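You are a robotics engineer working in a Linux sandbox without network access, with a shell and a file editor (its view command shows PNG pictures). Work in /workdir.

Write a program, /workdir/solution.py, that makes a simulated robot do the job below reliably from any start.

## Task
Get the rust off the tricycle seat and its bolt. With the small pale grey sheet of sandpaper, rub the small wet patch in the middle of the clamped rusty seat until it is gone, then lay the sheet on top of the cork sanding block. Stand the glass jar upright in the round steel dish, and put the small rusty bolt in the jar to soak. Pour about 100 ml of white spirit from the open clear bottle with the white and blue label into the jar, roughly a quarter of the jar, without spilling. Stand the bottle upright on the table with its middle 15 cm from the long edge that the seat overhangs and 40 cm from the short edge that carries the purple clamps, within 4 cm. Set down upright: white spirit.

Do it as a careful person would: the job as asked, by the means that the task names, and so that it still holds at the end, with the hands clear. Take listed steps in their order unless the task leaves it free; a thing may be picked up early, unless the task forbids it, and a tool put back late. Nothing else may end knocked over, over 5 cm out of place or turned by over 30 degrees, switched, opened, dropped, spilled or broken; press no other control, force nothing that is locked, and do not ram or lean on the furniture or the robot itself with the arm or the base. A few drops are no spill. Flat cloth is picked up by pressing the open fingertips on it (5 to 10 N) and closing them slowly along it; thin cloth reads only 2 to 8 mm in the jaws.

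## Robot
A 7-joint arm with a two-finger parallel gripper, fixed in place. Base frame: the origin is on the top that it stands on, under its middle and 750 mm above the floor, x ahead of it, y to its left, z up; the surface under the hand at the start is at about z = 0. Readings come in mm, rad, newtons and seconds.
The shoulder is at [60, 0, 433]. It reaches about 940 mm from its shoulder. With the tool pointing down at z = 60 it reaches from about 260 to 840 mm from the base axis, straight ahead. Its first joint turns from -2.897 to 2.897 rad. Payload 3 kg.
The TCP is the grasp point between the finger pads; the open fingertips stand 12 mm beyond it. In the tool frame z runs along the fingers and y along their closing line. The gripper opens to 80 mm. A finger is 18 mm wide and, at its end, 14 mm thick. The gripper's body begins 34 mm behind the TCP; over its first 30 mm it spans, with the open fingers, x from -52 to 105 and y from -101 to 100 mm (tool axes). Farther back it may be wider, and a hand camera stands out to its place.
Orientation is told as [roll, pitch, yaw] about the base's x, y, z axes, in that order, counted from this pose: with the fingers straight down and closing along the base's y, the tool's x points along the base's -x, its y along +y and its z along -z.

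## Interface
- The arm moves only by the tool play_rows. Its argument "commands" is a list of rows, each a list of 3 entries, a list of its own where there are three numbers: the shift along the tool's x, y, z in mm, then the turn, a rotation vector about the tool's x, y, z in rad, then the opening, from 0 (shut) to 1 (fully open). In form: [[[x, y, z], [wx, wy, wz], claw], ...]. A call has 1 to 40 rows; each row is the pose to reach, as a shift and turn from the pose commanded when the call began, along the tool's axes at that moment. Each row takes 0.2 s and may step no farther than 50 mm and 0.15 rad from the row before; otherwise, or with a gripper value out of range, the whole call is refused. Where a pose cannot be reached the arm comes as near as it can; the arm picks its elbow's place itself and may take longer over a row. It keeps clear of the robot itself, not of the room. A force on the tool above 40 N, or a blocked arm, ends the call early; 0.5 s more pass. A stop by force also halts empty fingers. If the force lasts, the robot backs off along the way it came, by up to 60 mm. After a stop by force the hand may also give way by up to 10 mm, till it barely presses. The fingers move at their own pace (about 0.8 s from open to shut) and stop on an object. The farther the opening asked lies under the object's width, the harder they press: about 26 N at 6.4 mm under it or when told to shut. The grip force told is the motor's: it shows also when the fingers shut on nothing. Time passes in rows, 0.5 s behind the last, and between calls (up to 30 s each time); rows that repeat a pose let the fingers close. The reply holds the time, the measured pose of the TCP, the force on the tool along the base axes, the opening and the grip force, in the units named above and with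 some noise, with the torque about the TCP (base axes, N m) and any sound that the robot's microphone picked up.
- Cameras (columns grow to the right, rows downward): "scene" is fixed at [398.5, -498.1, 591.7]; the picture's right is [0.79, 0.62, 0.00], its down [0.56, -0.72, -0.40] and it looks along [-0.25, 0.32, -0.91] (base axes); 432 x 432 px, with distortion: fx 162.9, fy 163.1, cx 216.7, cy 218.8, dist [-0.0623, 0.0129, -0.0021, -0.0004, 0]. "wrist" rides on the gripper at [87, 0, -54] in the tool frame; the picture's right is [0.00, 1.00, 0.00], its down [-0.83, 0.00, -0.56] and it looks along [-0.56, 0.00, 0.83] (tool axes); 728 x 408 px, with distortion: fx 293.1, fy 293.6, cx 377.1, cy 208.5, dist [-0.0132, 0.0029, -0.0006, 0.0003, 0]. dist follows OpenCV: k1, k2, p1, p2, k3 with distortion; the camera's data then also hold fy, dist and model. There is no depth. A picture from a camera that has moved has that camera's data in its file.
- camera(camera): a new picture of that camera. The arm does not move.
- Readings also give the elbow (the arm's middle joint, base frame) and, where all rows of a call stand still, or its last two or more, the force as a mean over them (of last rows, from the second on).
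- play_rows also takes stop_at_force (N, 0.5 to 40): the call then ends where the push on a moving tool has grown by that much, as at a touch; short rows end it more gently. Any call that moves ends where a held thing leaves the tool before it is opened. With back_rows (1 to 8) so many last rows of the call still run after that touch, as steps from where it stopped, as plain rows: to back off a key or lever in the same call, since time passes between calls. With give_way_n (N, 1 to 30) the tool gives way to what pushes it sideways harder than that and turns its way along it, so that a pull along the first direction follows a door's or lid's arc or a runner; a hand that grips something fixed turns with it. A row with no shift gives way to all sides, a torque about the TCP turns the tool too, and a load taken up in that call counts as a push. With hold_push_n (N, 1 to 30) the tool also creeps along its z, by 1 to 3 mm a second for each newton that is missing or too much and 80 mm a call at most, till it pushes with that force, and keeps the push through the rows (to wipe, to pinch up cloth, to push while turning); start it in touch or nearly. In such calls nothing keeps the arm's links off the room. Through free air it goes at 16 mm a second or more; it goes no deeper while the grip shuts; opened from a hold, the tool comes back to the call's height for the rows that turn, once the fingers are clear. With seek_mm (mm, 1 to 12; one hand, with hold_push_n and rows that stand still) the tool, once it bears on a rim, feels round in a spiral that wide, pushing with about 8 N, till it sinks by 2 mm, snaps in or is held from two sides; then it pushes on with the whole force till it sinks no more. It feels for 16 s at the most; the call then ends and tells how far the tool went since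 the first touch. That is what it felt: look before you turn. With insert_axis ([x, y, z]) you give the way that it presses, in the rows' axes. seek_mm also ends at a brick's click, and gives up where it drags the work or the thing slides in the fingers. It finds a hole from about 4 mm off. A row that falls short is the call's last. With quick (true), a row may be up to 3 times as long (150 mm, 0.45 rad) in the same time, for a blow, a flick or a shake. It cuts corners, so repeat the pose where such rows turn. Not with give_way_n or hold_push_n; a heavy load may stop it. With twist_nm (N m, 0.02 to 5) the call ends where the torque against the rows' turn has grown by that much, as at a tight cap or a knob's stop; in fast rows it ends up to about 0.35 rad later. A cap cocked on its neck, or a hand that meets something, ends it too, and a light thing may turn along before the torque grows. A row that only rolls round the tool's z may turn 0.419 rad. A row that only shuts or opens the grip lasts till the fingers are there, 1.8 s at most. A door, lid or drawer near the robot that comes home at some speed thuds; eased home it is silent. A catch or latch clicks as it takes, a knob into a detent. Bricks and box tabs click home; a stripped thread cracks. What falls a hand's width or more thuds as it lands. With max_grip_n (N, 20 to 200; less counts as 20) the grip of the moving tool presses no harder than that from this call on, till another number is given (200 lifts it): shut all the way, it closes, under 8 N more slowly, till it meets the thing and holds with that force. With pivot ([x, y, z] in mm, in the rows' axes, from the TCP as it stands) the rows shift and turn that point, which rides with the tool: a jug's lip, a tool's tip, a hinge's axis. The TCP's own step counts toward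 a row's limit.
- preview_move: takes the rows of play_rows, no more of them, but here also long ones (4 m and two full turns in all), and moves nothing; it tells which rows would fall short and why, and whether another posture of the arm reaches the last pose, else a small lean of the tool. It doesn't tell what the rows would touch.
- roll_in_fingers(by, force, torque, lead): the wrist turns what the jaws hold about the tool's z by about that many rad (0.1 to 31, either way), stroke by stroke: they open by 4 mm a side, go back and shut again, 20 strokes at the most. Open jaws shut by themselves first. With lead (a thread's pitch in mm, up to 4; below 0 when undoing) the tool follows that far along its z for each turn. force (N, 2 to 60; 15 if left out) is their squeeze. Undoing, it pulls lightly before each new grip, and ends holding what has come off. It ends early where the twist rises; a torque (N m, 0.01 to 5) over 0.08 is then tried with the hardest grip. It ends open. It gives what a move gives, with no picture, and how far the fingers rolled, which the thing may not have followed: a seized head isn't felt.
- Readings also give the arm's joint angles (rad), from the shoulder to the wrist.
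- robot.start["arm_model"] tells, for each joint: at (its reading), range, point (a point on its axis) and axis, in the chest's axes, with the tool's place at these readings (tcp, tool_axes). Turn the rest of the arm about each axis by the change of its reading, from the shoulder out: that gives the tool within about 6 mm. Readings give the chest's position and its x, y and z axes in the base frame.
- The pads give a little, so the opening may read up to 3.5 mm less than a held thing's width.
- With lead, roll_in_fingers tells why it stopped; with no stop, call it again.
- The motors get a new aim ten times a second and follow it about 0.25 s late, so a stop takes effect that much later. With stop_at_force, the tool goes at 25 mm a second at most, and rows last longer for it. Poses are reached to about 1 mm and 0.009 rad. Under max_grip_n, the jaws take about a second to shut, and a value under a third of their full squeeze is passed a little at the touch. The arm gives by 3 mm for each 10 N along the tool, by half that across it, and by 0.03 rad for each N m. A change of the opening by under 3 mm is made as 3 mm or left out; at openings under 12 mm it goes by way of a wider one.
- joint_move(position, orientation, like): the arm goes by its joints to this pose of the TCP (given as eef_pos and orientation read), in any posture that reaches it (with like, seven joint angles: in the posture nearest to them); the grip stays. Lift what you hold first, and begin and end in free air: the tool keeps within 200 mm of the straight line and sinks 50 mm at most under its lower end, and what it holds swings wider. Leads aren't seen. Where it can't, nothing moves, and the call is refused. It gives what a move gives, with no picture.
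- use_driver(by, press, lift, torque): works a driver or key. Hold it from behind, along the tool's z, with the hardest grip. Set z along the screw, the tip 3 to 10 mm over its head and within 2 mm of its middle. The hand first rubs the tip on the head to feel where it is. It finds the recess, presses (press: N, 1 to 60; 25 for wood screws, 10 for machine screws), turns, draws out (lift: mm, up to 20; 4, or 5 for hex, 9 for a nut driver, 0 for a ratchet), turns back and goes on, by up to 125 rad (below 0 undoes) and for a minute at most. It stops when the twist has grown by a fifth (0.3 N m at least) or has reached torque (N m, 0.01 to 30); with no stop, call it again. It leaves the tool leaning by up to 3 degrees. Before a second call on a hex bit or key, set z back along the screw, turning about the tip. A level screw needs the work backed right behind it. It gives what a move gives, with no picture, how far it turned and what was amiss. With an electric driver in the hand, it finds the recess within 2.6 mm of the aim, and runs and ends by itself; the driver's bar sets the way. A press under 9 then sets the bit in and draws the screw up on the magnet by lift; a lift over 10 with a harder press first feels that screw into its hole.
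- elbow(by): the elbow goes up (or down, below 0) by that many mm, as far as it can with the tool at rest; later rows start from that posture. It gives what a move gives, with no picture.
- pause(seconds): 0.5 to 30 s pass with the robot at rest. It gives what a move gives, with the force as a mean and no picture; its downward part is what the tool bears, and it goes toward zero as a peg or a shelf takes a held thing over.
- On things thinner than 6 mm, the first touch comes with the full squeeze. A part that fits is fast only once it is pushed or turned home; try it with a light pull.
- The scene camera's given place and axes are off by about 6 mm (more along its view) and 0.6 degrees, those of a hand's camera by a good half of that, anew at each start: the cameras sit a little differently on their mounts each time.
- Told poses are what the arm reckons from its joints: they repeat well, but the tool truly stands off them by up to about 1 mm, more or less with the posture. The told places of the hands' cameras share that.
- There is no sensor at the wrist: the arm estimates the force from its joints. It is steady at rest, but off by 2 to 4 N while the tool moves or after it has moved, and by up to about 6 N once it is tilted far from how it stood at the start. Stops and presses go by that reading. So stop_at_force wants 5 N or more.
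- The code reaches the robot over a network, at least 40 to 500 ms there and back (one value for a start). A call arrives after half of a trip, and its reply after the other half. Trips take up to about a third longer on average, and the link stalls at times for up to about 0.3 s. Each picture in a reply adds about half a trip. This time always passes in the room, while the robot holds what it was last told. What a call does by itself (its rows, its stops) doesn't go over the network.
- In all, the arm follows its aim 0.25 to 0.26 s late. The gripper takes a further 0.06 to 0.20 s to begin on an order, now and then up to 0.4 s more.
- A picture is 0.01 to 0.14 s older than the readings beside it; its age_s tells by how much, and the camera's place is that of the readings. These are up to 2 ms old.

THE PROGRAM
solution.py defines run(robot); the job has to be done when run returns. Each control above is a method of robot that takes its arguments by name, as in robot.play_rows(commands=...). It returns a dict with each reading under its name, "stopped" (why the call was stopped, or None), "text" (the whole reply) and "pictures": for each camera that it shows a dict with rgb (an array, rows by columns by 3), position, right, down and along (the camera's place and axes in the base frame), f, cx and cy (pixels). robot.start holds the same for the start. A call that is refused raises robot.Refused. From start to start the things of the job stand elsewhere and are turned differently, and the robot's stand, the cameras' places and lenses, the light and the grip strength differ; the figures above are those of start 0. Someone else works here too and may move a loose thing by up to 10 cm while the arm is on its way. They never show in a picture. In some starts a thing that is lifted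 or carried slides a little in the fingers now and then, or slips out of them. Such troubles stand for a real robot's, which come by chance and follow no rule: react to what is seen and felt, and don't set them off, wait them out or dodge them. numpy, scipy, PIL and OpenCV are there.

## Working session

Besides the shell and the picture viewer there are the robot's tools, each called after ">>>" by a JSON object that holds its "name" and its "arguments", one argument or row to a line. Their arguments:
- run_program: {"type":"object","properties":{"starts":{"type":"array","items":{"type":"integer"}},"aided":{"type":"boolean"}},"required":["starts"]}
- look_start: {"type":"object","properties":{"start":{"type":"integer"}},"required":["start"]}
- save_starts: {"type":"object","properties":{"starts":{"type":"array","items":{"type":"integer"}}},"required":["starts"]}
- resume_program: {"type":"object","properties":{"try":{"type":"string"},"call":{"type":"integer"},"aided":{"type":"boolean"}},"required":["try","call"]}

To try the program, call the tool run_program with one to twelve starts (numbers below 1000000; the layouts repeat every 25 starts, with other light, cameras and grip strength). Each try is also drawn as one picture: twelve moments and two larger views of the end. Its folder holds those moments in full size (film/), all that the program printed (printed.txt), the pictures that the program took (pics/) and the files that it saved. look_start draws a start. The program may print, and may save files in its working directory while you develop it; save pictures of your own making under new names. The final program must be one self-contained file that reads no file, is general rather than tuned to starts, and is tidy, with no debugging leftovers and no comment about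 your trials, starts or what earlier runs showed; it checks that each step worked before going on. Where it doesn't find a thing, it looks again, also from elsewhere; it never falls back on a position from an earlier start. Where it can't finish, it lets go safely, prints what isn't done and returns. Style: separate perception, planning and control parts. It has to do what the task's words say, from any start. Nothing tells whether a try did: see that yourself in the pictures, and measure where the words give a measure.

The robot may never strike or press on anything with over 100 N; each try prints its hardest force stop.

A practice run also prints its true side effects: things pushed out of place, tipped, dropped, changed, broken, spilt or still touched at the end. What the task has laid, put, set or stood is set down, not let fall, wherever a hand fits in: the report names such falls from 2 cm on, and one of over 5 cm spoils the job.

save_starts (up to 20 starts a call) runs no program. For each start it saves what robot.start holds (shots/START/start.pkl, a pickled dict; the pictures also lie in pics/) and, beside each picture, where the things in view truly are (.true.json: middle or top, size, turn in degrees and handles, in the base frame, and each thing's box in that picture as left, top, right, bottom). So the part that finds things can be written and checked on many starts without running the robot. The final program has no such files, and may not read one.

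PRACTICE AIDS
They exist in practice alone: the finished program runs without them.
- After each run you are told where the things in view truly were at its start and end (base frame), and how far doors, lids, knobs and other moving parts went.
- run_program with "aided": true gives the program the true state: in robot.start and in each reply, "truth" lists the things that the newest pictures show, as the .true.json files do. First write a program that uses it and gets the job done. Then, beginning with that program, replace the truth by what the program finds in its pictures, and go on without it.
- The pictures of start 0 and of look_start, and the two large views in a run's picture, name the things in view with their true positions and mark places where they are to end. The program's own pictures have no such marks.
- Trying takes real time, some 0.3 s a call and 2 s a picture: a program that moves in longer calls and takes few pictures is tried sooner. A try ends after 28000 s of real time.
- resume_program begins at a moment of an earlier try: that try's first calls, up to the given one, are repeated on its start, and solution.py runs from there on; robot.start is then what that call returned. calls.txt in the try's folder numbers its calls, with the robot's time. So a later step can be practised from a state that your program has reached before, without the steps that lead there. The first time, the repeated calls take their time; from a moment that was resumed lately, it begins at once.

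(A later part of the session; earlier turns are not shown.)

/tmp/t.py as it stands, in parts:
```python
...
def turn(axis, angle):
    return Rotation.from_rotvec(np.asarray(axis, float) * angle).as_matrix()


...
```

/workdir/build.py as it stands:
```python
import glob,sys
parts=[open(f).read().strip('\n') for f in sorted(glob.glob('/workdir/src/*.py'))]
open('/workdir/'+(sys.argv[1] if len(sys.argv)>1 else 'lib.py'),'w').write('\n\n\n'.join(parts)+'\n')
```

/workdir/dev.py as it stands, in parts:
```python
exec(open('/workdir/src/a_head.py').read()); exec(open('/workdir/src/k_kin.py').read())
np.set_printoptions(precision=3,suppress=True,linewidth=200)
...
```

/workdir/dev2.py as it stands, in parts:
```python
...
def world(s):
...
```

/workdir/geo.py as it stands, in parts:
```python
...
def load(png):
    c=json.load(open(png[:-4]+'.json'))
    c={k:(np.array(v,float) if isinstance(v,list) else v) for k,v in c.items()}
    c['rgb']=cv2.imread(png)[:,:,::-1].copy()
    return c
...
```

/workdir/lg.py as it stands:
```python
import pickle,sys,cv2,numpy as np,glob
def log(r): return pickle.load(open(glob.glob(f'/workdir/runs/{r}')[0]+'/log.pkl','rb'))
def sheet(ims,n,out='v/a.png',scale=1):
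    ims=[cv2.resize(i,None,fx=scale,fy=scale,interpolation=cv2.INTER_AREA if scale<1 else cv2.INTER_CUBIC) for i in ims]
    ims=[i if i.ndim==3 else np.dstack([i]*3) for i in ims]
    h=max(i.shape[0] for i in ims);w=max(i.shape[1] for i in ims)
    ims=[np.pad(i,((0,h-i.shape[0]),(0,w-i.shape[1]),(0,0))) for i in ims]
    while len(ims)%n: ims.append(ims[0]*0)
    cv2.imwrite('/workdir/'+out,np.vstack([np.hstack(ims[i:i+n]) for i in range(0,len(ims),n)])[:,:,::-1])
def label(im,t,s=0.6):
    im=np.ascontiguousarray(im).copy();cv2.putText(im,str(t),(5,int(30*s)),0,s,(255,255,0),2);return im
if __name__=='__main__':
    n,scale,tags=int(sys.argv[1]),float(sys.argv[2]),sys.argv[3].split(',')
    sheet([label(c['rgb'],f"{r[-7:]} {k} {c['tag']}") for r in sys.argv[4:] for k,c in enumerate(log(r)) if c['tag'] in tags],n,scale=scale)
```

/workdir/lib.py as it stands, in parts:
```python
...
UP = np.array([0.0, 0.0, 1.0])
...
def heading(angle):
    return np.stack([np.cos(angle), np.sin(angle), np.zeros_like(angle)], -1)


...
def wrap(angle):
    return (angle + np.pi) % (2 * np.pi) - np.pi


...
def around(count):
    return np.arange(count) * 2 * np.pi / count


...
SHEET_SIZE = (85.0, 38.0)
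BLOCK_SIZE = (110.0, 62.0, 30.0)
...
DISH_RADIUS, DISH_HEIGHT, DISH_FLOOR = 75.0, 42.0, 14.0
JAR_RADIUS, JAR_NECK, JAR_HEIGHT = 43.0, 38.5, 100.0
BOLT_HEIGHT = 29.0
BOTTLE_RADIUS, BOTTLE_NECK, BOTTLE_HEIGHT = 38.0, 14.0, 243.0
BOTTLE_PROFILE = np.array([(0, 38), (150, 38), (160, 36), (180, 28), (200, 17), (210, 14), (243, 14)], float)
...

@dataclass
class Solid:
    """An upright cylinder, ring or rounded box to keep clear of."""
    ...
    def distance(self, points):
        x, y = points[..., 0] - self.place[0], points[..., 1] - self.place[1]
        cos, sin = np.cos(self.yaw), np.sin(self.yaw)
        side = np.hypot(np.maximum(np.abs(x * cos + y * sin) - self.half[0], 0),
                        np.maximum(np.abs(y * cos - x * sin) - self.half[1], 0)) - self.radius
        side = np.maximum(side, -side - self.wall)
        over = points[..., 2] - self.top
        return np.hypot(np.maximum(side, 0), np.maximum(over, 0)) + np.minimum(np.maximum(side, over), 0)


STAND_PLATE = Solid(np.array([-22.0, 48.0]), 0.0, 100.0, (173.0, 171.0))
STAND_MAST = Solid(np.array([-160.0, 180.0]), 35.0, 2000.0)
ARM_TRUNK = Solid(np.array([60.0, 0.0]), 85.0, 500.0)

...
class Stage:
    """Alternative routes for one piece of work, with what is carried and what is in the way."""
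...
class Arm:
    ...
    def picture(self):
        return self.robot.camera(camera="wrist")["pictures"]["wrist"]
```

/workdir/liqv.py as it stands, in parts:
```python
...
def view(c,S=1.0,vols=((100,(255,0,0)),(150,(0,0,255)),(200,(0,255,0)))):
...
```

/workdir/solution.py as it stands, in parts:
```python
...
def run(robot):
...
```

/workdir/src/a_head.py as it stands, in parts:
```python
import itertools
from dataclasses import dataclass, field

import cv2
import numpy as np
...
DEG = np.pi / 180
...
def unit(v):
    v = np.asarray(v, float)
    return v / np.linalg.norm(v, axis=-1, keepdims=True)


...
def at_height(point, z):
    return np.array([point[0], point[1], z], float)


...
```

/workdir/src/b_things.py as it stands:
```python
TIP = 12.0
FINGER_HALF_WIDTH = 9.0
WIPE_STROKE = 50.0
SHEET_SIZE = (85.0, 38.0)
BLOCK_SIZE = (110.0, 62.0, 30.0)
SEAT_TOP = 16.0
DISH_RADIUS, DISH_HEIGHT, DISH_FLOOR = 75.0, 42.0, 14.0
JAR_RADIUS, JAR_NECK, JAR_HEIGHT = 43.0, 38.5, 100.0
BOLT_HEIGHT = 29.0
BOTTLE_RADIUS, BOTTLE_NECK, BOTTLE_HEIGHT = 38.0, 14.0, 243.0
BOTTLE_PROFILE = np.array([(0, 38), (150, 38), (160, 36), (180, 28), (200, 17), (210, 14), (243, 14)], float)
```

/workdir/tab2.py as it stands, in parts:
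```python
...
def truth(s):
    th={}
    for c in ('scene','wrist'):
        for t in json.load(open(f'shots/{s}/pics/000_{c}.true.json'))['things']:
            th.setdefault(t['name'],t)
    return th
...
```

```bash
cd /workdir
cat > src/c_view.py <<'E'
class View:
    """A picture of the wrist camera, with the place and axes that the camera had."""

    def __init__(self, picture, hand_place, hand_axes, opening):
        self.rgb = np.asarray(picture["rgb"], np.float32)
        self.focal = np.array([picture["f"], picture.get("fy", picture["f"])])
        self.centre = np.array([picture["cx"], picture["cy"]])
        self.distortion = picture.get("dist", [0.0] * 5)
        self.told_place = np.array(picture["position"], float)
        self.told_axes = Rotation.from_matrix(np.array([picture[k] for k in ("right", "down", "along")]).T).as_matrix()
        self.hand_place, self.hand_axes = hand_place, hand_axes
        self.correct(np.zeros(6))
        self.free = self.beside_fingers(opening)

    def mounted(self, mount):
        """Place and axes of a camera that sits off its told mount by a shift and a turn."""
        return (self.told_place + self.told_axes @ mount[:3],
                self.told_axes @ Rotation.from_rotvec(mount[3:]).as_matrix())

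    def correct(self, mount):
        self.place, self.axes = self.mounted(mount)

    def project(self, points):
        """Pixel columns and rows; far off the picture for points that the camera cannot see."""
        local = (points - self.place) @ self.axes
        x, y = np.moveaxis(local[..., :2] / np.maximum(local[..., 2:], 1e-3), -1, 0).clip(-3, 3)
        k1, k2, p1, p2, _ = self.distortion
        square = x * x + y * y
        gain = 1 + k1 * square + k2 * square ** 2
        bent = np.stack([x * gain + 2 * p1 * x * y + p2 * (square + 2 * x * x),
                         y * gain + 2 * p2 * x * y + p1 * (square + 2 * y * y)], -1)
        return np.where(local[..., 2:] > 1, bent * self.focal + self.centre, -1000.0)

    def beside_fingers(self, opening):
        free = np.ones(self.rgb.shape[:2], np.float32)
        for side in (-1, 1):
            corners = np.array([(x * half, side * (opening / 2 + y), z) for x in (-1, 1)
                                for half, z, thick in ((13, TIP + 3, 19), (18, -30, 40)) for y in (-4, thick)])
            pixels = self.project(self.hand_place + corners @ self.hand_axes.T)
            cv2.fillConvexPoly(free, cv2.convexHull(pixels.astype(np.int32)), 0.0)
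        return free

    def sample(self, image, points):
        """The image's values where the points appear."""
        pixels = self.project(points).astype(np.float32)
        rows = pixels.reshape(-1, pixels.shape[-2], 2)
        values = cv2.remap(image, rows[..., 0], rows[..., 1], cv2.INTER_LINEAR, borderMode=cv2.BORDER_REPLICATE)
        return values.reshape(points.shape[:-1] + image.shape[2:])

    def sees(self, points):
        """Whether the points are in the picture, and hidden neither by the fingers nor by the robot's plate."""
        pixels = self.project(points)
        inside = ((pixels > 1) & (pixels < np.array(self.rgb.shape[1::-1]) - 2)).all(-1)
        return inside & (self.sample(self.free, points) > 0.99) & ~behind_plate(self.place, points)

    def sharpness(self, points):
        """Pixels for each mm across the line of sight."""
        return self.focal[0] / np.maximum((points - self.place) @ self.axes[:, 2], 1)

    @cached_property
    def shade(self):
        """Logarithm of the brightness: contrasts in it do not depend on the light."""
        return np.log(self.rgb.mean(2) + 8)

    @cached_property
    def tint(self):
        """Red against green and blue against green, as logarithms."""
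        logs = np.log(cv2.GaussianBlur(self.rgb, (0, 0), 0.8) + 8)
        return logs[..., [0, 2]] - logs[..., 1:2]


def behind_plate(eye, points):
    low, high = (PLATE_CORNERS - eye)[:, None] / ((points - eye).reshape(-1, 3) + 1e-9)
    enter, leave = np.minimum(low, high).max(1), np.maximum(low, high).min(1)
    return ((enter < leave) & (enter > 0) & (enter < 1)).reshape(points.shape[:-1])


class Grid:
    """Square cells on a level plane round a middle; rows run along x and columns along y."""

    def __init__(self, middle, half, cell):
        count = int(np.ceil(half / cell))
        steps = np.arange(-count, count + 1) * cell
        self.cell, self.shape = cell, (len(steps), len(steps))
        self.corner = np.asarray(middle[:2], float) + steps[0]
        self.xy = np.asarray(middle[:2], float) + np.stack(np.meshgrid(steps, steps, indexing="ij"), -1)

    def at(self, z):
        return np.dstack([self.xy, np.full(self.shape, float(z))])

    def index(self, points):
        """Rows and columns of the cells that hold the points, or of the nearest at the border."""
        cells = np.rint((points[..., :2] - self.corner) / self.cell).astype(int).clip(0, self.shape[0] - 1)
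        return cells[..., 0], cells[..., 1]

    def best(self, score):
        cell = np.unravel_index(np.argmax(score), self.shape)
        return at_height(self.xy[cell], 0), float(score[cell])


def blur(image, sigma):
    return cv2.GaussianBlur(np.asarray(image, np.float32), (0, 0), sigma)


def grain(image, sigma):
    """Fine detail of even contrast, as bytes."""
    detail = blur(image, 0.7) - blur(image, sigma)
    detail /= np.sqrt(blur(detail ** 2, 2 * sigma)) + 0.008
    return np.clip(128 + 50 * detail, 0, 255).astype(np.uint8)


def find_mount(views, grid):
    """How the camera sits off its told mount: so that the marks on the bench agree between the views."""
    ground = grid.at(0)
    plans = [grain(view.sample(view.shade, ground), 4) for view in views]
    clear = [ndimage.binary_erosion(view.sees(ground) & (np.linalg.norm(ground - view.place, axis=2) < 750),
                                    iterations=10) for view in views]
    matches = []
    for i, j in itertools.combinations(range(len(views)), 2):
        marks = cv2.goodFeaturesToTrack(plans[i], 150, 0.05, 12, mask=(clear[i] & clear[j]).astype(np.uint8),
                                        blockSize=9)
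        if marks is None:
            continue
        found, kept, error = cv2.calcOpticalFlowPyrLK(plans[i], plans[j], marks, None, winSize=(21, 21), maxLevel=2)
        kept = (kept[:, 0] > 0) & (error[:, 0] < 22) & (np.abs(found - marks).max((1, 2)) * grid.cell < 20)
        spots = [np.c_[grid.corner + cells[kept, 0, ::-1] * grid.cell, np.zeros(kept.sum())] for cells in (marks, found)]
        matches.append([(views[k], (spot - views[k].place) @ views[k].axes) for k, spot in zip((i, j), spots)])

    def on_bench(view, rays, mount):
        place, axes = view.mounted(mount)
        rays = rays @ axes.T
        return place[:2] - rays[:, :2] * place[2] / rays[:, 2:]

    def misfit(mount):
        gaps = [(on_bench(*first, mount) - on_bench(*second, mount)).ravel() for first, second in matches]
        return np.concatenate(gaps + [mount / MOUNT_PLAY])

    mount = np.zeros(6)
    for tolerance in (3.0, 0.6):
        mount = least_squares(misfit, mount, loss="cauchy", f_scale=tolerance, x_scale=MOUNT_PLAY).x
    return mount


def stereo_points(first, second):
    """The surfaces seen in two views that lie side by side: points and their tints."""
    if (second.place - first.place) @ first.axes[:, 0] < 0:
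        first, second = second, first
    base = second.place - first.place
    down = unit(np.cross(first.axes[:, 2], base))
    axes = np.array([unit(base), down, np.cross(unit(base), down)]).T
    height, width = first.rgb.shape[:2]
    focal, shifts = first.focal[0], 128
    columns, rows = np.meshgrid(np.arange(-shifts, width) - width / 2, np.arange(height) - height / 2)
    rays = np.dstack([columns / focal, rows / focal, np.ones_like(rows)]) @ axes.T
    images = [grain(view.sample(view.shade, view.place + 150 * rays), 3) for view in (first, second)]
    matcher = cv2.StereoSGBM_create(0, shifts, 7, P1=400, P2=3200, disp12MaxDiff=1, preFilterCap=63,
                                    uniquenessRatio=12, speckleWindowSize=120, speckleRange=1)
    shift = matcher.compute(*images) / 16
    points = first.place + rays * (focal * np.linalg.norm(base) / np.maximum(shift, 1))[..., None]
    points = points[(shift > 8) & first.sees(points) & second.sees(points)]
    return points
E
python - <<'E'
import re
p='src/a_head.py';s=open(p).read()
s=s.replace("from dataclasses import dataclass, field\n","from dataclasses import dataclass, field\nfrom functools import cached_property\n");open(p,'w').write(s)
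p='src/b_things.py';s=open(p).read()
s+='''PLATE_CORNERS = np.array([(-195.0, -122.0, 70.0), (150.0, 216.0, 100.0)])
MOUNT_PLAY = np.array([3.0, 3.0, 3.0, 0.006, 0.006, 0.006])
''';open(p,'w').write(s)
E
python build.py; cat > pv.py <<'E'
from dev2 import *
from lg import *
import time
def views(run):
    L=log(run);V=[]
    for c in L:
        v=View(c,c['tcp'],c['axes'],c['width']);v.tag=c['tag'];v.truth={t['name']:t for t in c['truth'] or []};V.append(v)
    return V
def seq(run): return int(run.split('start')[-1])
SURVEY=('pan','sta','stb')
def calibrated(run):
    V=views(run);W,*_=world(seq(run));f=f'/workdir/runs/{run}/mount.npy'
    if not os.path.exists(f): np.save(f,find_mount([v for v in V if v.tag in SURVEY],Grid(W(-440,0,0),350,1.5)))
    m=np.load(f)
    for v in V: v.correct(m)
    return V
RUNS=[f'030_start{s}' for s in (4,7,12,19,21,22,23)]
E
cat > t3.py <<'E'
from pv import *
ims=[]
for r in RUNS:
    V=views(r);W,yaw,th,fx=world(seq(r));S=[v for v in V if v.tag in SURVEY];t=time.time();G=Grid(W(-440,0,0),350,1.5)
    m=find_mount(S,G);t1=time.time()-t
    for v in V: v.correct(m)
    m2=find_mount(S,G);m3=find_mount([v for v in V if v.tag not in SURVEY]+S[4::2],G)
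    print(r,f'{t1:.1f}s',np.r_[m[:3],m[3:]/DEG],np.r_[m2[:3],m2[3:]/DEG],np.r_[m3[:3],m3[3:]/DEG])
    G=Grid(W(-400,0,0),480,3);H=np.full((3,)+G.shape,-60.)
    for k in range(3):
        P=stereo_points(S[4+2*k],S[5+2*k]);np.maximum.at(H[k],G.index(P),P[:,2])
    if len(ims)<8:
      for h in list(H)+[np.median(H,0)]:
        ims.append(cv2.applyColorMap(np.clip(np.where(h>-10,np.sqrt(np.maximum(h+10,0))*14+20,0),0,255).astype(np.uint8),cv2.COLORMAP_TURBO)[...,::-1])
sheet(ims,4,scale=1.4)
E
python t3.py
```

```text
030_start4 1.2s [-0.25  2.31  2.5  -0.21  0.    0.53] [-0.21  2.23  2.48 -0.22 -0.    0.52] [-0.95  1.86  3.39 -0.27  0.08  0.32]
030_start7 1.1s [ 2.19  2.56 -3.37  0.39 -0.18  0.09] [ 2.16  2.57 -3.36  0.39 -0.17  0.09] [ 2.16  2.   -4.16  0.32 -0.17  0.12]
030_start12 1.0s [ 1.11  0.36  2.61 -0.21 -0.07 -0.26] [ 1.1   0.41  2.61 -0.21 -0.07 -0.26] [-0.28  0.18  1.97 -0.22  0.08 -0.21]
030_start19 1.0s [-1.09 -4.26 -4.05  0.18 -0.2   0.12] [-1.06 -4.31 -4.04  0.18 -0.2   0.12] [-1.95 -4.4  -4.06  0.16 -0.13  0.  ]
030_start21 1.1s [ 3.27 -2.99  0.29  0.19  0.16  0.  ] [ 3.2  -3.03  0.28  0.19  0.17  0.01] [ 1.93 -3.79  0.62  0.13  0.3   0.04]
030_start22 1.0s [-2.91  0.59 -1.18 -0.15  0.29  0.07] [-2.93  0.58 -1.18 -0.15  0.29  0.07] [-3.59  0.02 -0.69 -0.22  0.35  0.12]
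030_start23 1.0s [-0.18  0.72  5.57  0.04  0.17 -0.31] [-0.19  0.71  5.53  0.03  0.17 -0.3 ] [ 0.22 -0.22  5.57 -0.07  0.13 -0.34]
```

View /workdir/v/a.png

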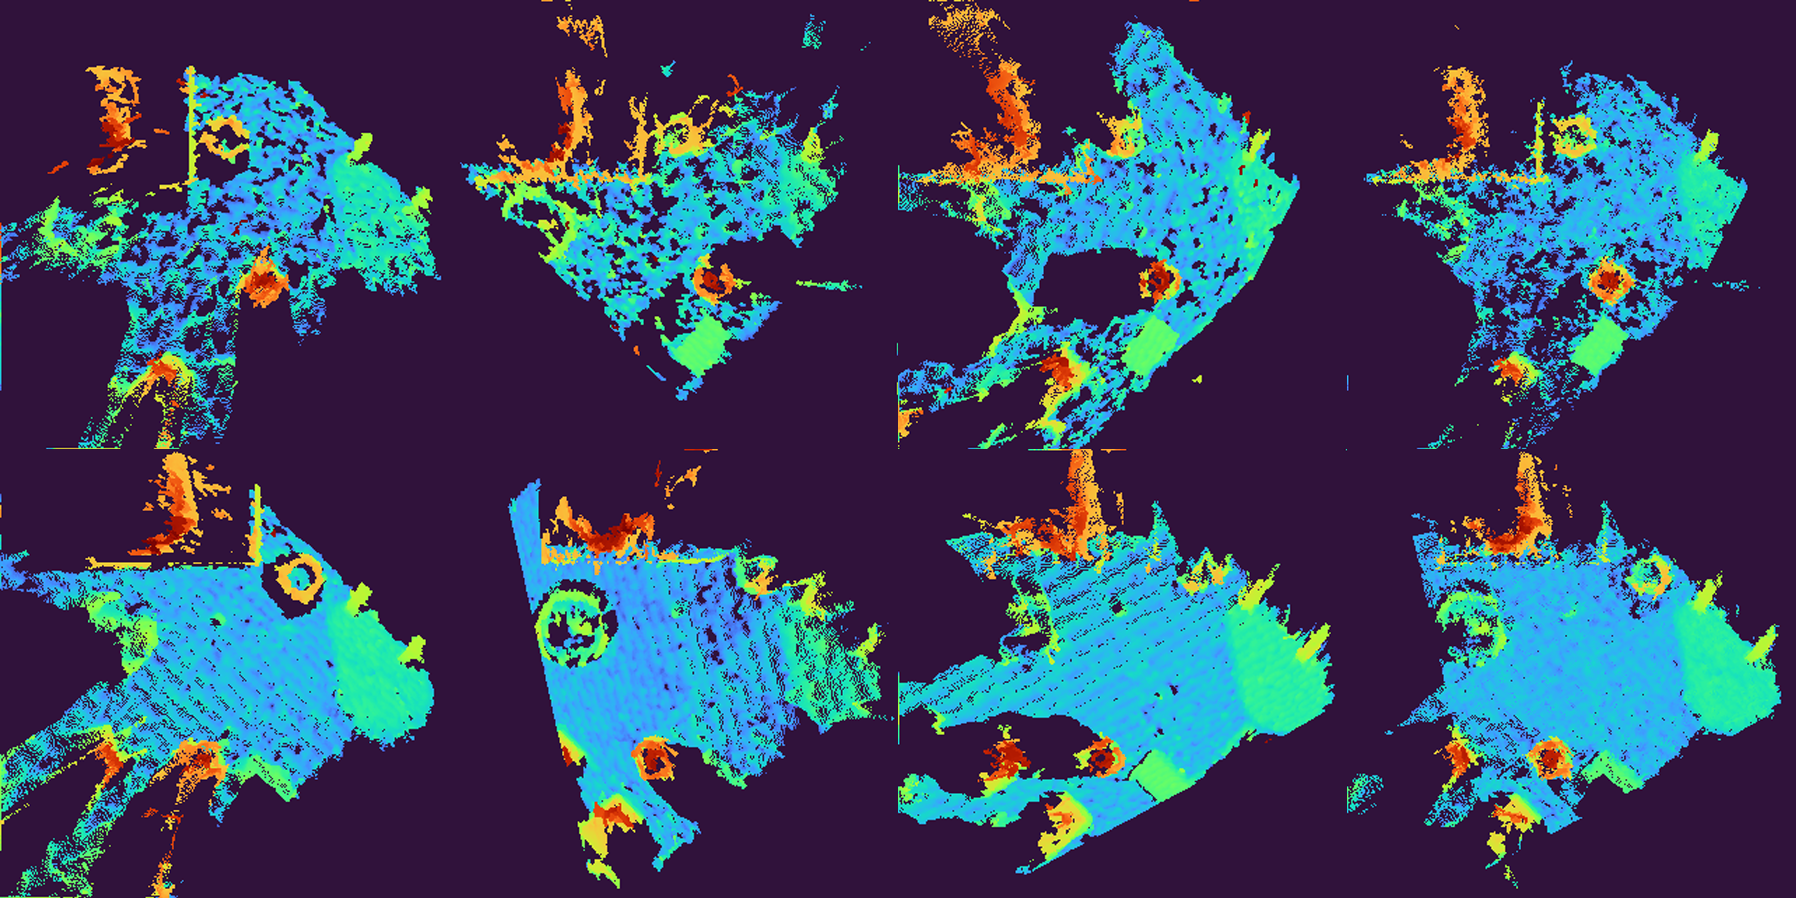

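```bash
cd /workdir
cat > t3.py <<'E'
from pv import *
ims=[[],[]]
for r in RUNS:
    V=calibrated(r);W,yaw,th,fx=world(seq(r))
    B=Rotation.from_rotvec(UP*yaw).as_matrix();G=Grid(np.zeros(2),55,0.4);P=G.at(16)@B.T+W(-617,236,0)
    for k,t in enumerate(('seat','seatlow')):
        v=[v for v in V if v.tag==t][0];im=v.sample(v.rgb,P);im=im*130/im.mean();ims[k].append(label(im.clip(0,255).astype(np.uint8),r[-7:]))
sheet(ims[0]+ims[1],7)
E
python t3.py
```

```text
(no output)
```

View /workdir/v/a.png

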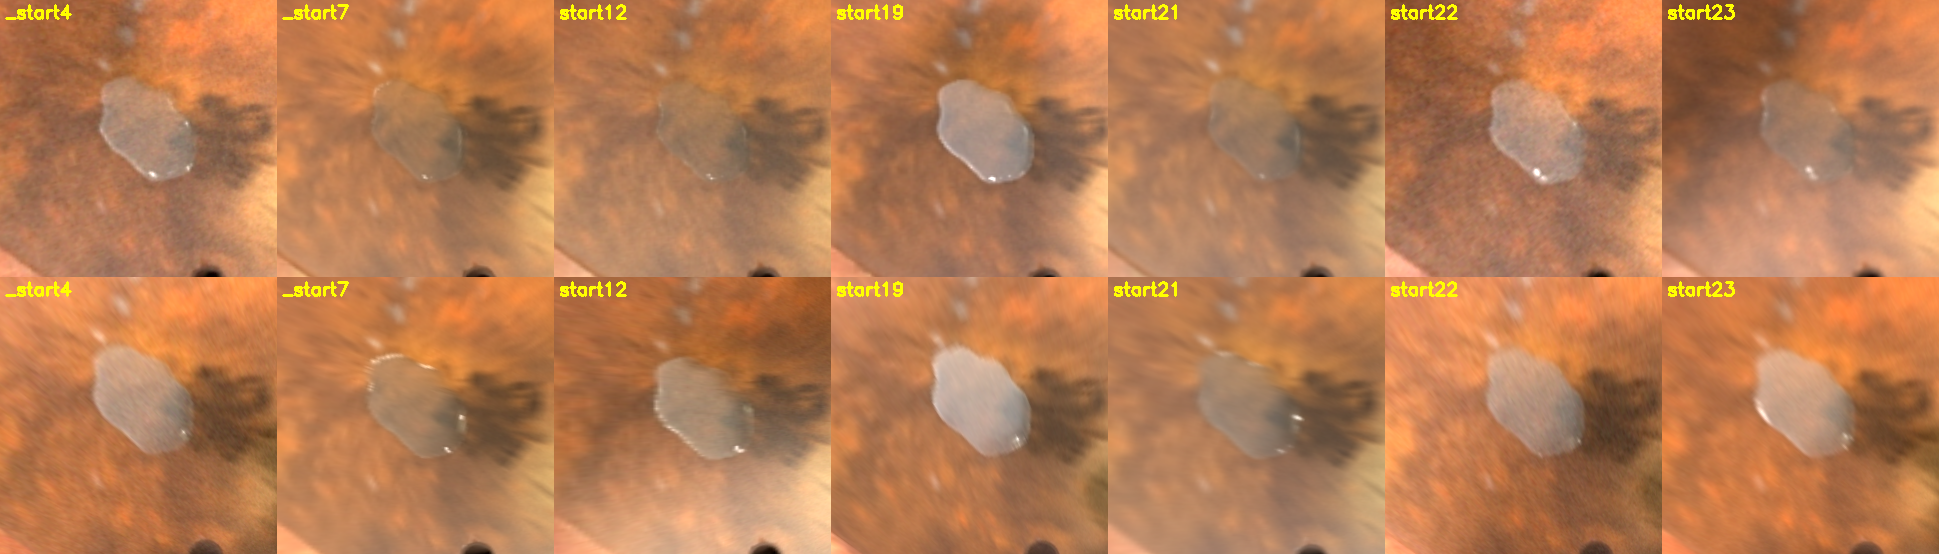

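```bash
cd /workdir
cat > t3.py <<'E'
from pv import *
ims=[]
for r in (RUNS[0],RUNS[2],RUNS[3],RUNS[6]):
    V=calibrated(r)
    for t in ('sheet','block','jar','dish','bolt','bottle'):
        v=[v for v in V if v.tag==t][0];im=v.rgb*(0.6+0.4*v.free[...,None]);ims.append(im[50:340,210:520].astype(np.uint8))
sheet(ims,6)
E
python t3.py
```

```text
(no output)
```

View /workdir/v/a.png

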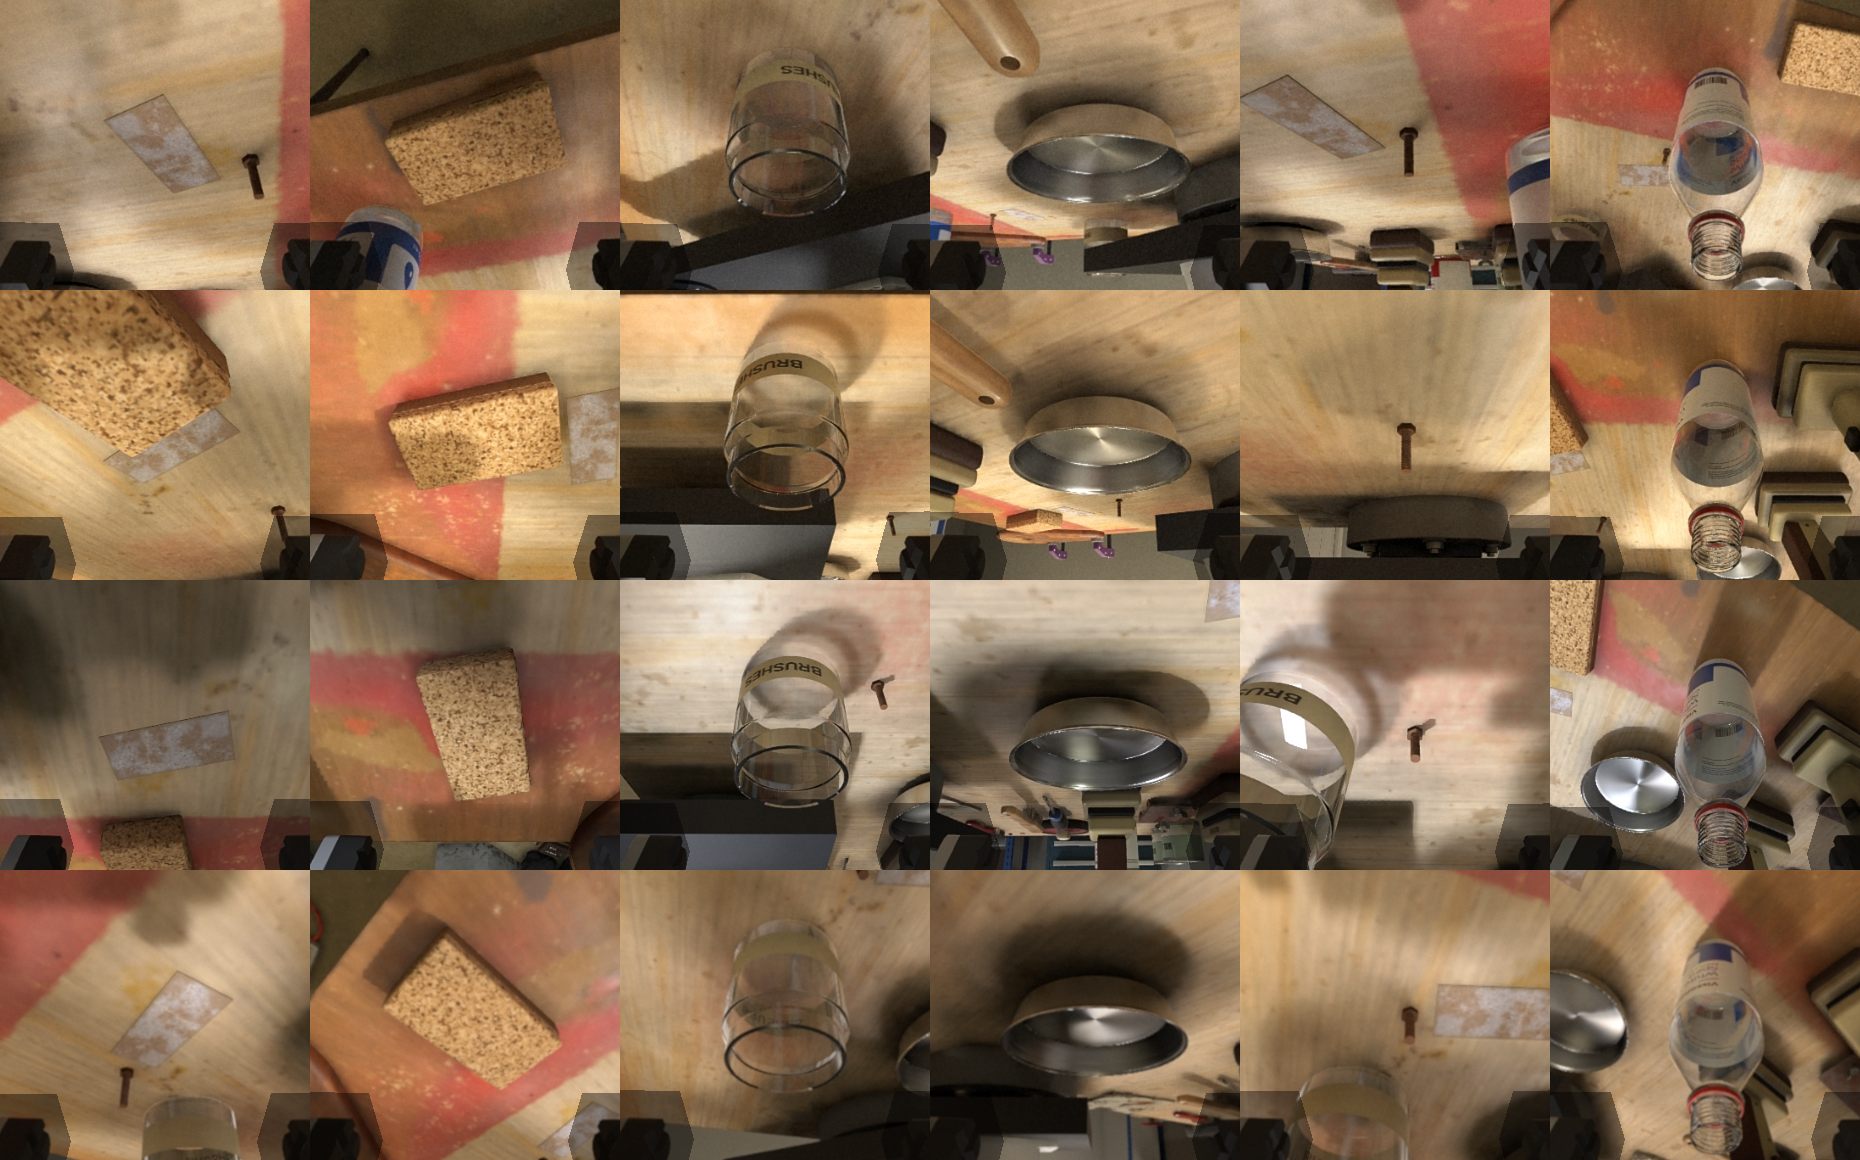

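```bash
cd /workdir
python - <<'E'
s=open('src/p_plan.py').read()
i=s.index('@dataclass\nclass Stage')
solid,rest=s[:i],s[i:]
open('src/p_plan.py','w').write(rest)
b=open('src/b_things.py').read()
open('src/b_things.py','w').write(b+'\n\n'+solid.rstrip()+'\n')
E
cat > src/d_find.py <<'E'
def filtered(image, kernel):
    return cv2.filter2D(np.asarray(image, np.float32), -1, kernel.astype(np.float32), borderType=cv2.BORDER_CONSTANT)


class Overhead:
    """What some views show on level planes, as maps over a grid, and how well shapes fit there."""

    def __init__(self, views, grid):
        self.views, self.grid = views, grid
        self.maps = {}

    def fused(self, z, measure):
        """The views' weighted mean of a measure on the plane z, and where that plane is seen."""
        if (z, measure) not in self.maps:
            points = self.grid.at(z)
            total, weight = 0.0, np.full(self.grid.shape, 1e-9)
            for view in self.views:
                steepness = (view.place[2] - z) / np.linalg.norm(points - view.place, axis=2)
                share = view.sees(points) * (steepness > 0.2) * steepness * view.sharpness(points) ** 2
                if share.any():
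                    total, weight = total + share * measure(view, points, self.grid.cell), weight + share
            self.maps[z, measure] = total / weight, weight > 1e-6
        return self.maps[z, measure]

    def distances(self, radius, half=(0.0, 0.0), yaw=0.0, rim=25.0):
        """A stencil of distances from the outline of a circle or rectangle."""
        stencil = Grid(np.zeros(2), radius + np.hypot(*half) + rim, self.grid.cell)
        return Solid(np.zeros(2), radius, np.inf, half, yaw).distance(stencil.at(0))

    def outline(self, z, distances):
        """For each cell, from 0 to 1: how much of the outline shows as edges, if its middle lies there."""
        edges, seen = self.fused(z, edge_directions)
        band = np.exp(-0.5 * (distances / max(self.grid.cell, 1.0)) ** 2)
        along_x, along_y = np.gradient(distances, self.grid.cell)
        normals = band * (along_x + 1j * along_y) ** 2 / band.sum()
        agreement = filtered(edges.real, normals.real) + filtered(edges.imag, normals.imag)
        return agreement / np.maximum(filtered(seen, band / band.sum()), 0.7)

    def mean(self, z, measure, region):
        values, seen = self.fused(z, measure)
        return filtered(values, region) / np.maximum(filtered(seen, region), 0.3 * region.sum())

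    def contrast(self, z, measure, distances, width=14.0):
        """How much a measure inside the outline exceeds that round it."""
        return (self.mean(z, measure, distances < -1)
                - self.mean(z, measure, (distances > 2) & (distances < 2 + width)))

    def circles(self, heights_and_radii):
        return np.mean([self.outline(z, self.distances(r, rim=8)) for z, r in heights_and_radii], 0)

    def best_turned(self, score):
        """Place, yaw and score of the best fit of a shape that may be turned any way."""
        def fits(yaws):
            return max(((*self.grid.best(score(yaw)), yaw) for yaw in yaws), key=lambda fit: fit[1])
        place, best, yaw = fits(fits(around(48)[:24])[2] + np.arange(-4, 5) * DEG)
        return place, yaw, best


def edge_directions(view, points, cell):
    """Edges as complex numbers with twice their normal's angle; strong and faint ones count alike."""
    layers = blur(view.sample(np.dstack([view.shade, 1.5 * view.tint]), points), 0.7)
    along_x, along_y = np.gradient(layers, axis=(0, 1))
    slopes = (along_x + 1j * along_y) / np.minimum(view.sharpness(points) * cell, 1.5)[..., None]
    return (slopes ** 2).sum(2) / ((np.abs(slopes) ** 2).sum(2) + 0.03 ** 2)


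def greyness(view, points, cell):
    """Blue against red: low on wood, rust and cork."""
    return view.sample(view.tint, points) @ [-1.0, 1.0]


def redness(view, points, cell):
    return view.sample(view.tint, points)[..., 0]


def purple(view, points, cell):
    red, blue = np.moveaxis(view.sample(view.tint, points), -1, 0)
    return (red > 0.15) & (blue > 0.06) & (red > blue - 0.1)


def speckle(view, points, cell):
    """Fine detail that runs in no direction."""
    return np.minimum(np.sqrt(view.sample(cv2.cornerMinEigenVal(view.shade, 5), points)), 0.05)


def spot_darkness(view, points, cell):
    shade = view.sample(view.shade, points)
    size = int(16 / cell) | 1
    surround = cv2.morphologyEx(blur(shade, 1 / cell), cv2.MORPH_CLOSE,
                                cv2.getStructuringElement(cv2.MORPH_ELLIPSE, (size, size)))
    return np.minimum(surround - shade, 0.7)


def find_jar(overhead, foot=0.0):
    rim = overhead.circles([(foot + JAR_HEIGHT, JAR_NECK), (foot + JAR_HEIGHT, JAR_NECK - 3)])
    body = overhead.circles([(foot + z, JAR_RADIUS) for z in JAR_TAPE])
    place, score = overhead.grid.best(0.7 * rim + 0.3 * body)
    return Solid(at_height(place, foot), JAR_RADIUS, foot + JAR_HEIGHT), score


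def find_dish(overhead):
    rim = overhead.circles([(DISH_HEIGHT, DISH_RADIUS - 1)])
    steel = overhead.contrast(DISH_HEIGHT, greyness, overhead.distances(DISH_RADIUS))
    place, score = overhead.grid.best(rim + 0.3 * np.minimum(steel, 0.5))
    return Solid(place, DISH_RADIUS, DISH_HEIGHT, wall=5.0), score


def find_bottle(overhead):
    label = overhead.circles([(LABEL_TOP, BOTTLE_RADIUS)])
    ring = overhead.distances(RING_RADIUS - 1.5)
    red = overhead.mean(RING_HEIGHT, redness, np.abs(ring) < 2) - overhead.mean(RING_HEIGHT, redness, ring < -5)
    neck = overhead.circles([(RING_HEIGHT, RING_RADIUS), (BOTTLE_HEIGHT, BOTTLE_NECK)])
    place, score = overhead.grid.best(0.5 * label + 0.4 * neck + 0.3 * np.minimum(red, 0.5))
    return Solid(place, BOTTLE_RADIUS, BOTTLE_HEIGHT), score


def find_block(overhead):
    half, top = np.array(BLOCK_SIZE[:2]) / 2, BLOCK_SIZE[2]

    def score(yaw):
        shape = overhead.distances(0, half, yaw)
        return overhead.outline(top, shape) + 20 * overhead.contrast(top, speckle, shape)
    place, yaw, best = overhead.best_turned(score)
    return Solid(place, 0.0, top, half, yaw), best


def find_sheet(overhead, foot=0.0):
    half = np.array(SHEET_SIZE) / 2

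    def score(yaw):
        shape = overhead.distances(0, half, yaw)
        return overhead.outline(foot, shape) + np.minimum(overhead.contrast(foot, greyness, shape, 8), 0.3)
    place, yaw, best = overhead.best_turned(score)
    return Solid(at_height(place, foot), 0.0, foot + 1, half, yaw), best


def find_bolt(overhead):
    shank = overhead.distances(2.5, rim=3) <= 0
    levels = [overhead.mean(z, spot_darkness, shank) for z in (3.0, 11.0, 19.0, 27.0)]
    beyond = overhead.mean(BOLT_HEIGHT + 16, spot_darkness, shank)
    place, score = overhead.grid.best(0.5 * (np.mean(levels, 0) + np.min(levels, 0)) - 0.5 * beyond)
    return Solid(place, 6.0, BOLT_HEIGHT), score
E
python - <<'E'
p='/workdir/src/b_things.py';s=open(p).read()
s=s.replace("BOLT_HEIGHT = 29.0\n","JAR_TAPE = (22.0, 48.0)\nBOLT_HEIGHT = 29.0\nLABEL_TOP, RING_HEIGHT, RING_RADIUS = 138.0, 219.0, 17.5\n");open(p,'w').write(s)
E
python build.py; cat > t4.py <<'E'
from pv import *
import lib
from multiprocessing import Pool
NAMES=dict(jar='glass jar',dish='steel parts dish',bottle='white spirit bottle',block='sanding block',sheet='sandpaper',bolt='rusty bolt')
def true_of(v,k,yaw):
    t=v.truth.get(NAMES[k])
    return (np.array(t['centre']),(yaw+13*DEG if k=='sheet' else t['yaw']*DEG)) if t else None
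class Spy(Grid):
    def best(s,score):
        s.top=np.maximum(getattr(s,'top',-9),score);return Grid.best(s,score)
def test(views,mid,half,cell,k,tr,yaw):
    G=Spy(mid,half,cell);t=time.time();f,sc=getattr(lib,'find_'+k)(Overhead(views,G))
    far=np.linalg.norm(G.xy-tr[0][:2],axis=2)>(25 if k=='bolt' else 60);e=f.place[:2]-tr[0][:2]
    dy=f" {wrap(2*(f.yaw-tr[1]))/2/DEG:3.0f}d" if k in('block','sheet') else ''
    return f"{np.hypot(*e):5.1f}{dy} {sc:.2f}/{G.top[far].max():.2f} {time.time()-t:.0f}s"
def one(r):
    V=calibrated(r);W,yaw,*_=world(seq(r));S=[v for v in V if v.tag in('pan','sta')];out=r[-7:]
    for k in KS:
        tr=[true_of(v,k,yaw) for v in S if true_of(v,k,yaw)][0]
        out+=f" |{k}"
        if 's' in MODE: out+=test(S,W(-440,0,0),450,2.5,k,tr,yaw)
        c=[v for v in V if v.tag==k]
        if c and 'c' in MODE: tr=true_of(c[0],k,yaw) or tr;out+=' ;'+test(c[:1],tr[0]+[20.3,-10.3,0],190,1.25,k,tr,yaw)
    return out
MODE=sys.argv[1];KS=sys.argv[2].split(',')
if __name__=='__main__':
    cv2.setNumThreads(1)
    with Pool(2) as p:
        for o in p.imap(one,sys.argv[3:] or RUNS): print(o,flush=True)
E
export OMP_NUM_THREADS=1 OPENBLAS_NUM_THREADS=1; python t4.py sc jar,dish,bottle; python t4.py sc block,sheet,bolt
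```

```text
_start4 |jar  0.0 0.57/0.29 1s ;  0.4 0.47/0.36 0s |dish  0.0 0.79/0.35 1s ;  2.8 0.71/0.36 0s |bottle  1.0 0.57/0.25 2s ;  1.8 0.63/0.24 0s
_start7 |jar  2.2 0.61/0.25 1s ;  1.8 0.55/0.20 0s |dish  2.5 0.86/0.35 1s ;  1.8 0.89/0.33 0s |bottle  1.6 0.54/0.31 2s ;  2.7 0.69/0.29 0s
start12 |jar  3.0 0.48/0.31 1s ;  1.6 0.54/0.21 0s |dish  2.1 0.77/0.37 1s ;  1.8 0.72/0.33 0s |bottle  2.1 0.53/0.31 2s ;  0.4 0.59/0.31 0s
start19 |jar  4.0 0.57/0.31 1s ;  2.8 0.54/0.34 0s |dish  3.0 0.80/0.37 1s ;  1.6 0.74/0.43 0s |bottle  2.5 0.51/0.28 2s ;  2.2 0.56/0.35 0s
start21 |jar  1.8 0.52/0.29 1s ;  1.6 0.52/0.34 0s |dish  0.5 0.84/0.34 1s ;  0.4 0.81/0.23 0s |bottle  3.2 0.54/0.21 2s ;  4.4 0.72/0.28 0s
start22 |jar  6.1 0.50/0.29 1s ;  1.6 0.63/0.29 0s |dish  3.0 0.83/0.35 1s ;  1.6 0.85/0.28 0s |bottle  2.5 0.54/0.21 2s ;  4.1 0.69/0.23 0s
start23 |jar  2.5 0.47/0.28 1s ;  1.3 0.47/0.36 0s |dish  2.2 0.78/0.42 1s ;  0.4 0.76/0.34 0s |bottle  1.4 0.44/0.24 2s ;  2.2 0.57/0.27 0s
_start4 |block879.8  36d nan/nan 3s ;262.5  36d nan/nan 1s |sheet636.4  28d nan/nan 2s ;262.5  28d nan/nan 1s |bolt377.7 0.53/0.53 2s ;  5.2 0.70/0.25 0s
_start7 |block872.6 -50d nan/nan 3s ;262.5 -50d nan/nan 1s |sheet636.4  28d nan/nan 2s ;262.5  28d nan/nan 1s |bolt  2.0 0.54/0.38 2s ;  2.7 0.67/0.22 0s
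start12 |block694.0 -17d nan/nan 2s ;262.5 -17d nan/nan 1s |sheet636.4  73d nan/nan 2s ;262.5  73d nan/nan 1s |bolt  1.1 0.55/0.55 2s ;  7.8 0.66/0.21 0s
start19 |block720.3 -15d nan/nan 3s ;262.5 -15d nan/nan 1s |sheet636.4  73d nan/nan 2s ;262.5  73d nan/nan 1s |bolt519.2 0.62/0.62 2s ;  4.4 0.66/0.44 0s
start21 |block758.0  39d nan/nan 3s ;262.5  39d nan/nan 1s |sheet636.4  28d nan/nan 2s ;262.5  28d nan/nan 1s |bolt411.5 0.39/0.39 2s ;  7.1 0.68/0.29 0s
start22 |block817.4 -24d nan/nan 3s ;262.5 -24d nan/nan 1s |sheet636.4  73d nan/nan 2s ;262.5  73d nan/nan 1s |bolt  3.6 0.50/0.38 2s ;  1.6 0.66/0.26 0s
start23 |block631.4  39d nan/nan 3s ;262.5  39d nan/nan 1s |sheet636.4 -62d nan/nan 2s ;262.5 -62d nan/nan 1s |bolt363.6 0.46/0.46 2s ;  3.2 0.67/0.13 0s/workdir/lib.py:319: RuntimeWarning: invalid value encountered in divide
  return filtered(values, region) / np.maximum(filtered(seen, region), 0.3 * region.sum())
/workdir/lib.py:319: RuntimeWarning: invalid value encountered in divide
  return filtered(values, region) / np.maximum(filtered(seen, region), 0.3 * region.sum())
```

```bash
cd /workdir && python - <<'E'
p='/workdir/src/b_things.py';s=open(p).read()
old=s[s.index("        side = np.hypot(np.maximum(np.abs(x * cos"):]
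new='''        side = corner_distance(np.abs(x * cos + y * sin) - self.half[0],
                               np.abs(y * cos - x * sin) - self.half[1]) - self.radius
        return corner_distance(np.maximum(side, -side - self.wall), points[..., 2] - self.top)
'''
i=old.index("\n\nSTAND_PLATE")
s=s.replace(old,new+old[i:])
s=s.replace("@dataclass\nclass Solid",'''def corner_distance(a, b):
    """Distance from the region where both signed distances are negative."""
    return np.hypot(np.maximum(a, 0), np.maximum(b, 0)) + np.minimum(np.maximum(a, b), 0)


@dataclass
class Solid''')
open(p,'w').write(s)
E
python build.py; cat > t3.py <<'E'
from pv import *
from t4 import *
import matplotlib;matplotlib.use('Agg');import matplotlib.pyplot as plt
fig,ax=plt.subplots(1,3,figsize=(18,8))
VV=[(calibrated(r),world(seq(r))[1]) for r in RUNS]
for a,(k,zr,rr) in zip(ax,(('jar',(-2,108),(28,50)),('dish',(-2,50),(52,82)),('bottle',(10,250),(8,42)))):
    zs=np.arange(*zr,1.0);rs=np.arange(*rr,0.5);A=around(90);acc=0;n=0
    for V,yaw in VV:
      for v in V:
        tr=true_of(v,k,yaw)
        if tr is None or np.linalg.norm(v.place-tr[0])>480: continue
        P=at_height(tr[0],0)+heading(A)[None,None]*rs[None,:,None,None]+UP*zs[:,None,None,None]
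        uv=v.project(P);t=unit(np.roll(uv,1,2)-np.roll(uv,-1,2)+1e-9)
        L=blur(np.dstack([v.shade,1.5*v.tint]),0.7);gy,gx=np.gradient(L,axis=(0,1));g=gx+1j*gy;E=(g**2).sum(2)/((abs(g)**2).sum(2)+0.03**2)
        e=v.sample(np.dstack([E.real,E.imag]).astype(np.float32),P);t=(t[...,0]+1j*t[...,1])**2
        acc=acc-((e[...,0]*t.real+e[...,1]*t.imag)*v.sees(P)).mean(2);n+=1
    acc/=n;a.imshow(acc,origin='lower',extent=(rr[0]-.25,rr[1]-.25,zr[0]-.5,zr[1]-.5),aspect='auto');a.set_title(k)
    pk=(acc==ndimage.maximum_filter(acc,(5,5)))&(acc>0.12)
    print(k,n,sorted([(round(float(acc[i,j]),2),float(zs[i]),float(rs[j])) for i,j in np.argwhere(pk)])[::-1][:12])
plt.tight_layout();plt.savefig('v/a.png',dpi=70)
E
python - <<'E'
s=open('/workdir/t4.py').read().replace("MODE=sys.argv[1];KS=sys.argv[2].split(',')\nif __name__=='__main__':\n","if __name__=='__main__':\n    MODE=sys.argv[1];KS=sys.argv[2].split(',')\n");open('/workdir/t4.py','w').write(s)
E
python t3.py
```

```text
Traceback (most recent call last):
  File "/workdir/t3.py", line 3, in <module>
    import matplotlib;matplotlib.use('Agg');import matplotlib.pyplot as plt
    ^^^^^^^^^^^^^^^^^
ModuleNotFoundError: No module named 'matplotlib'
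```

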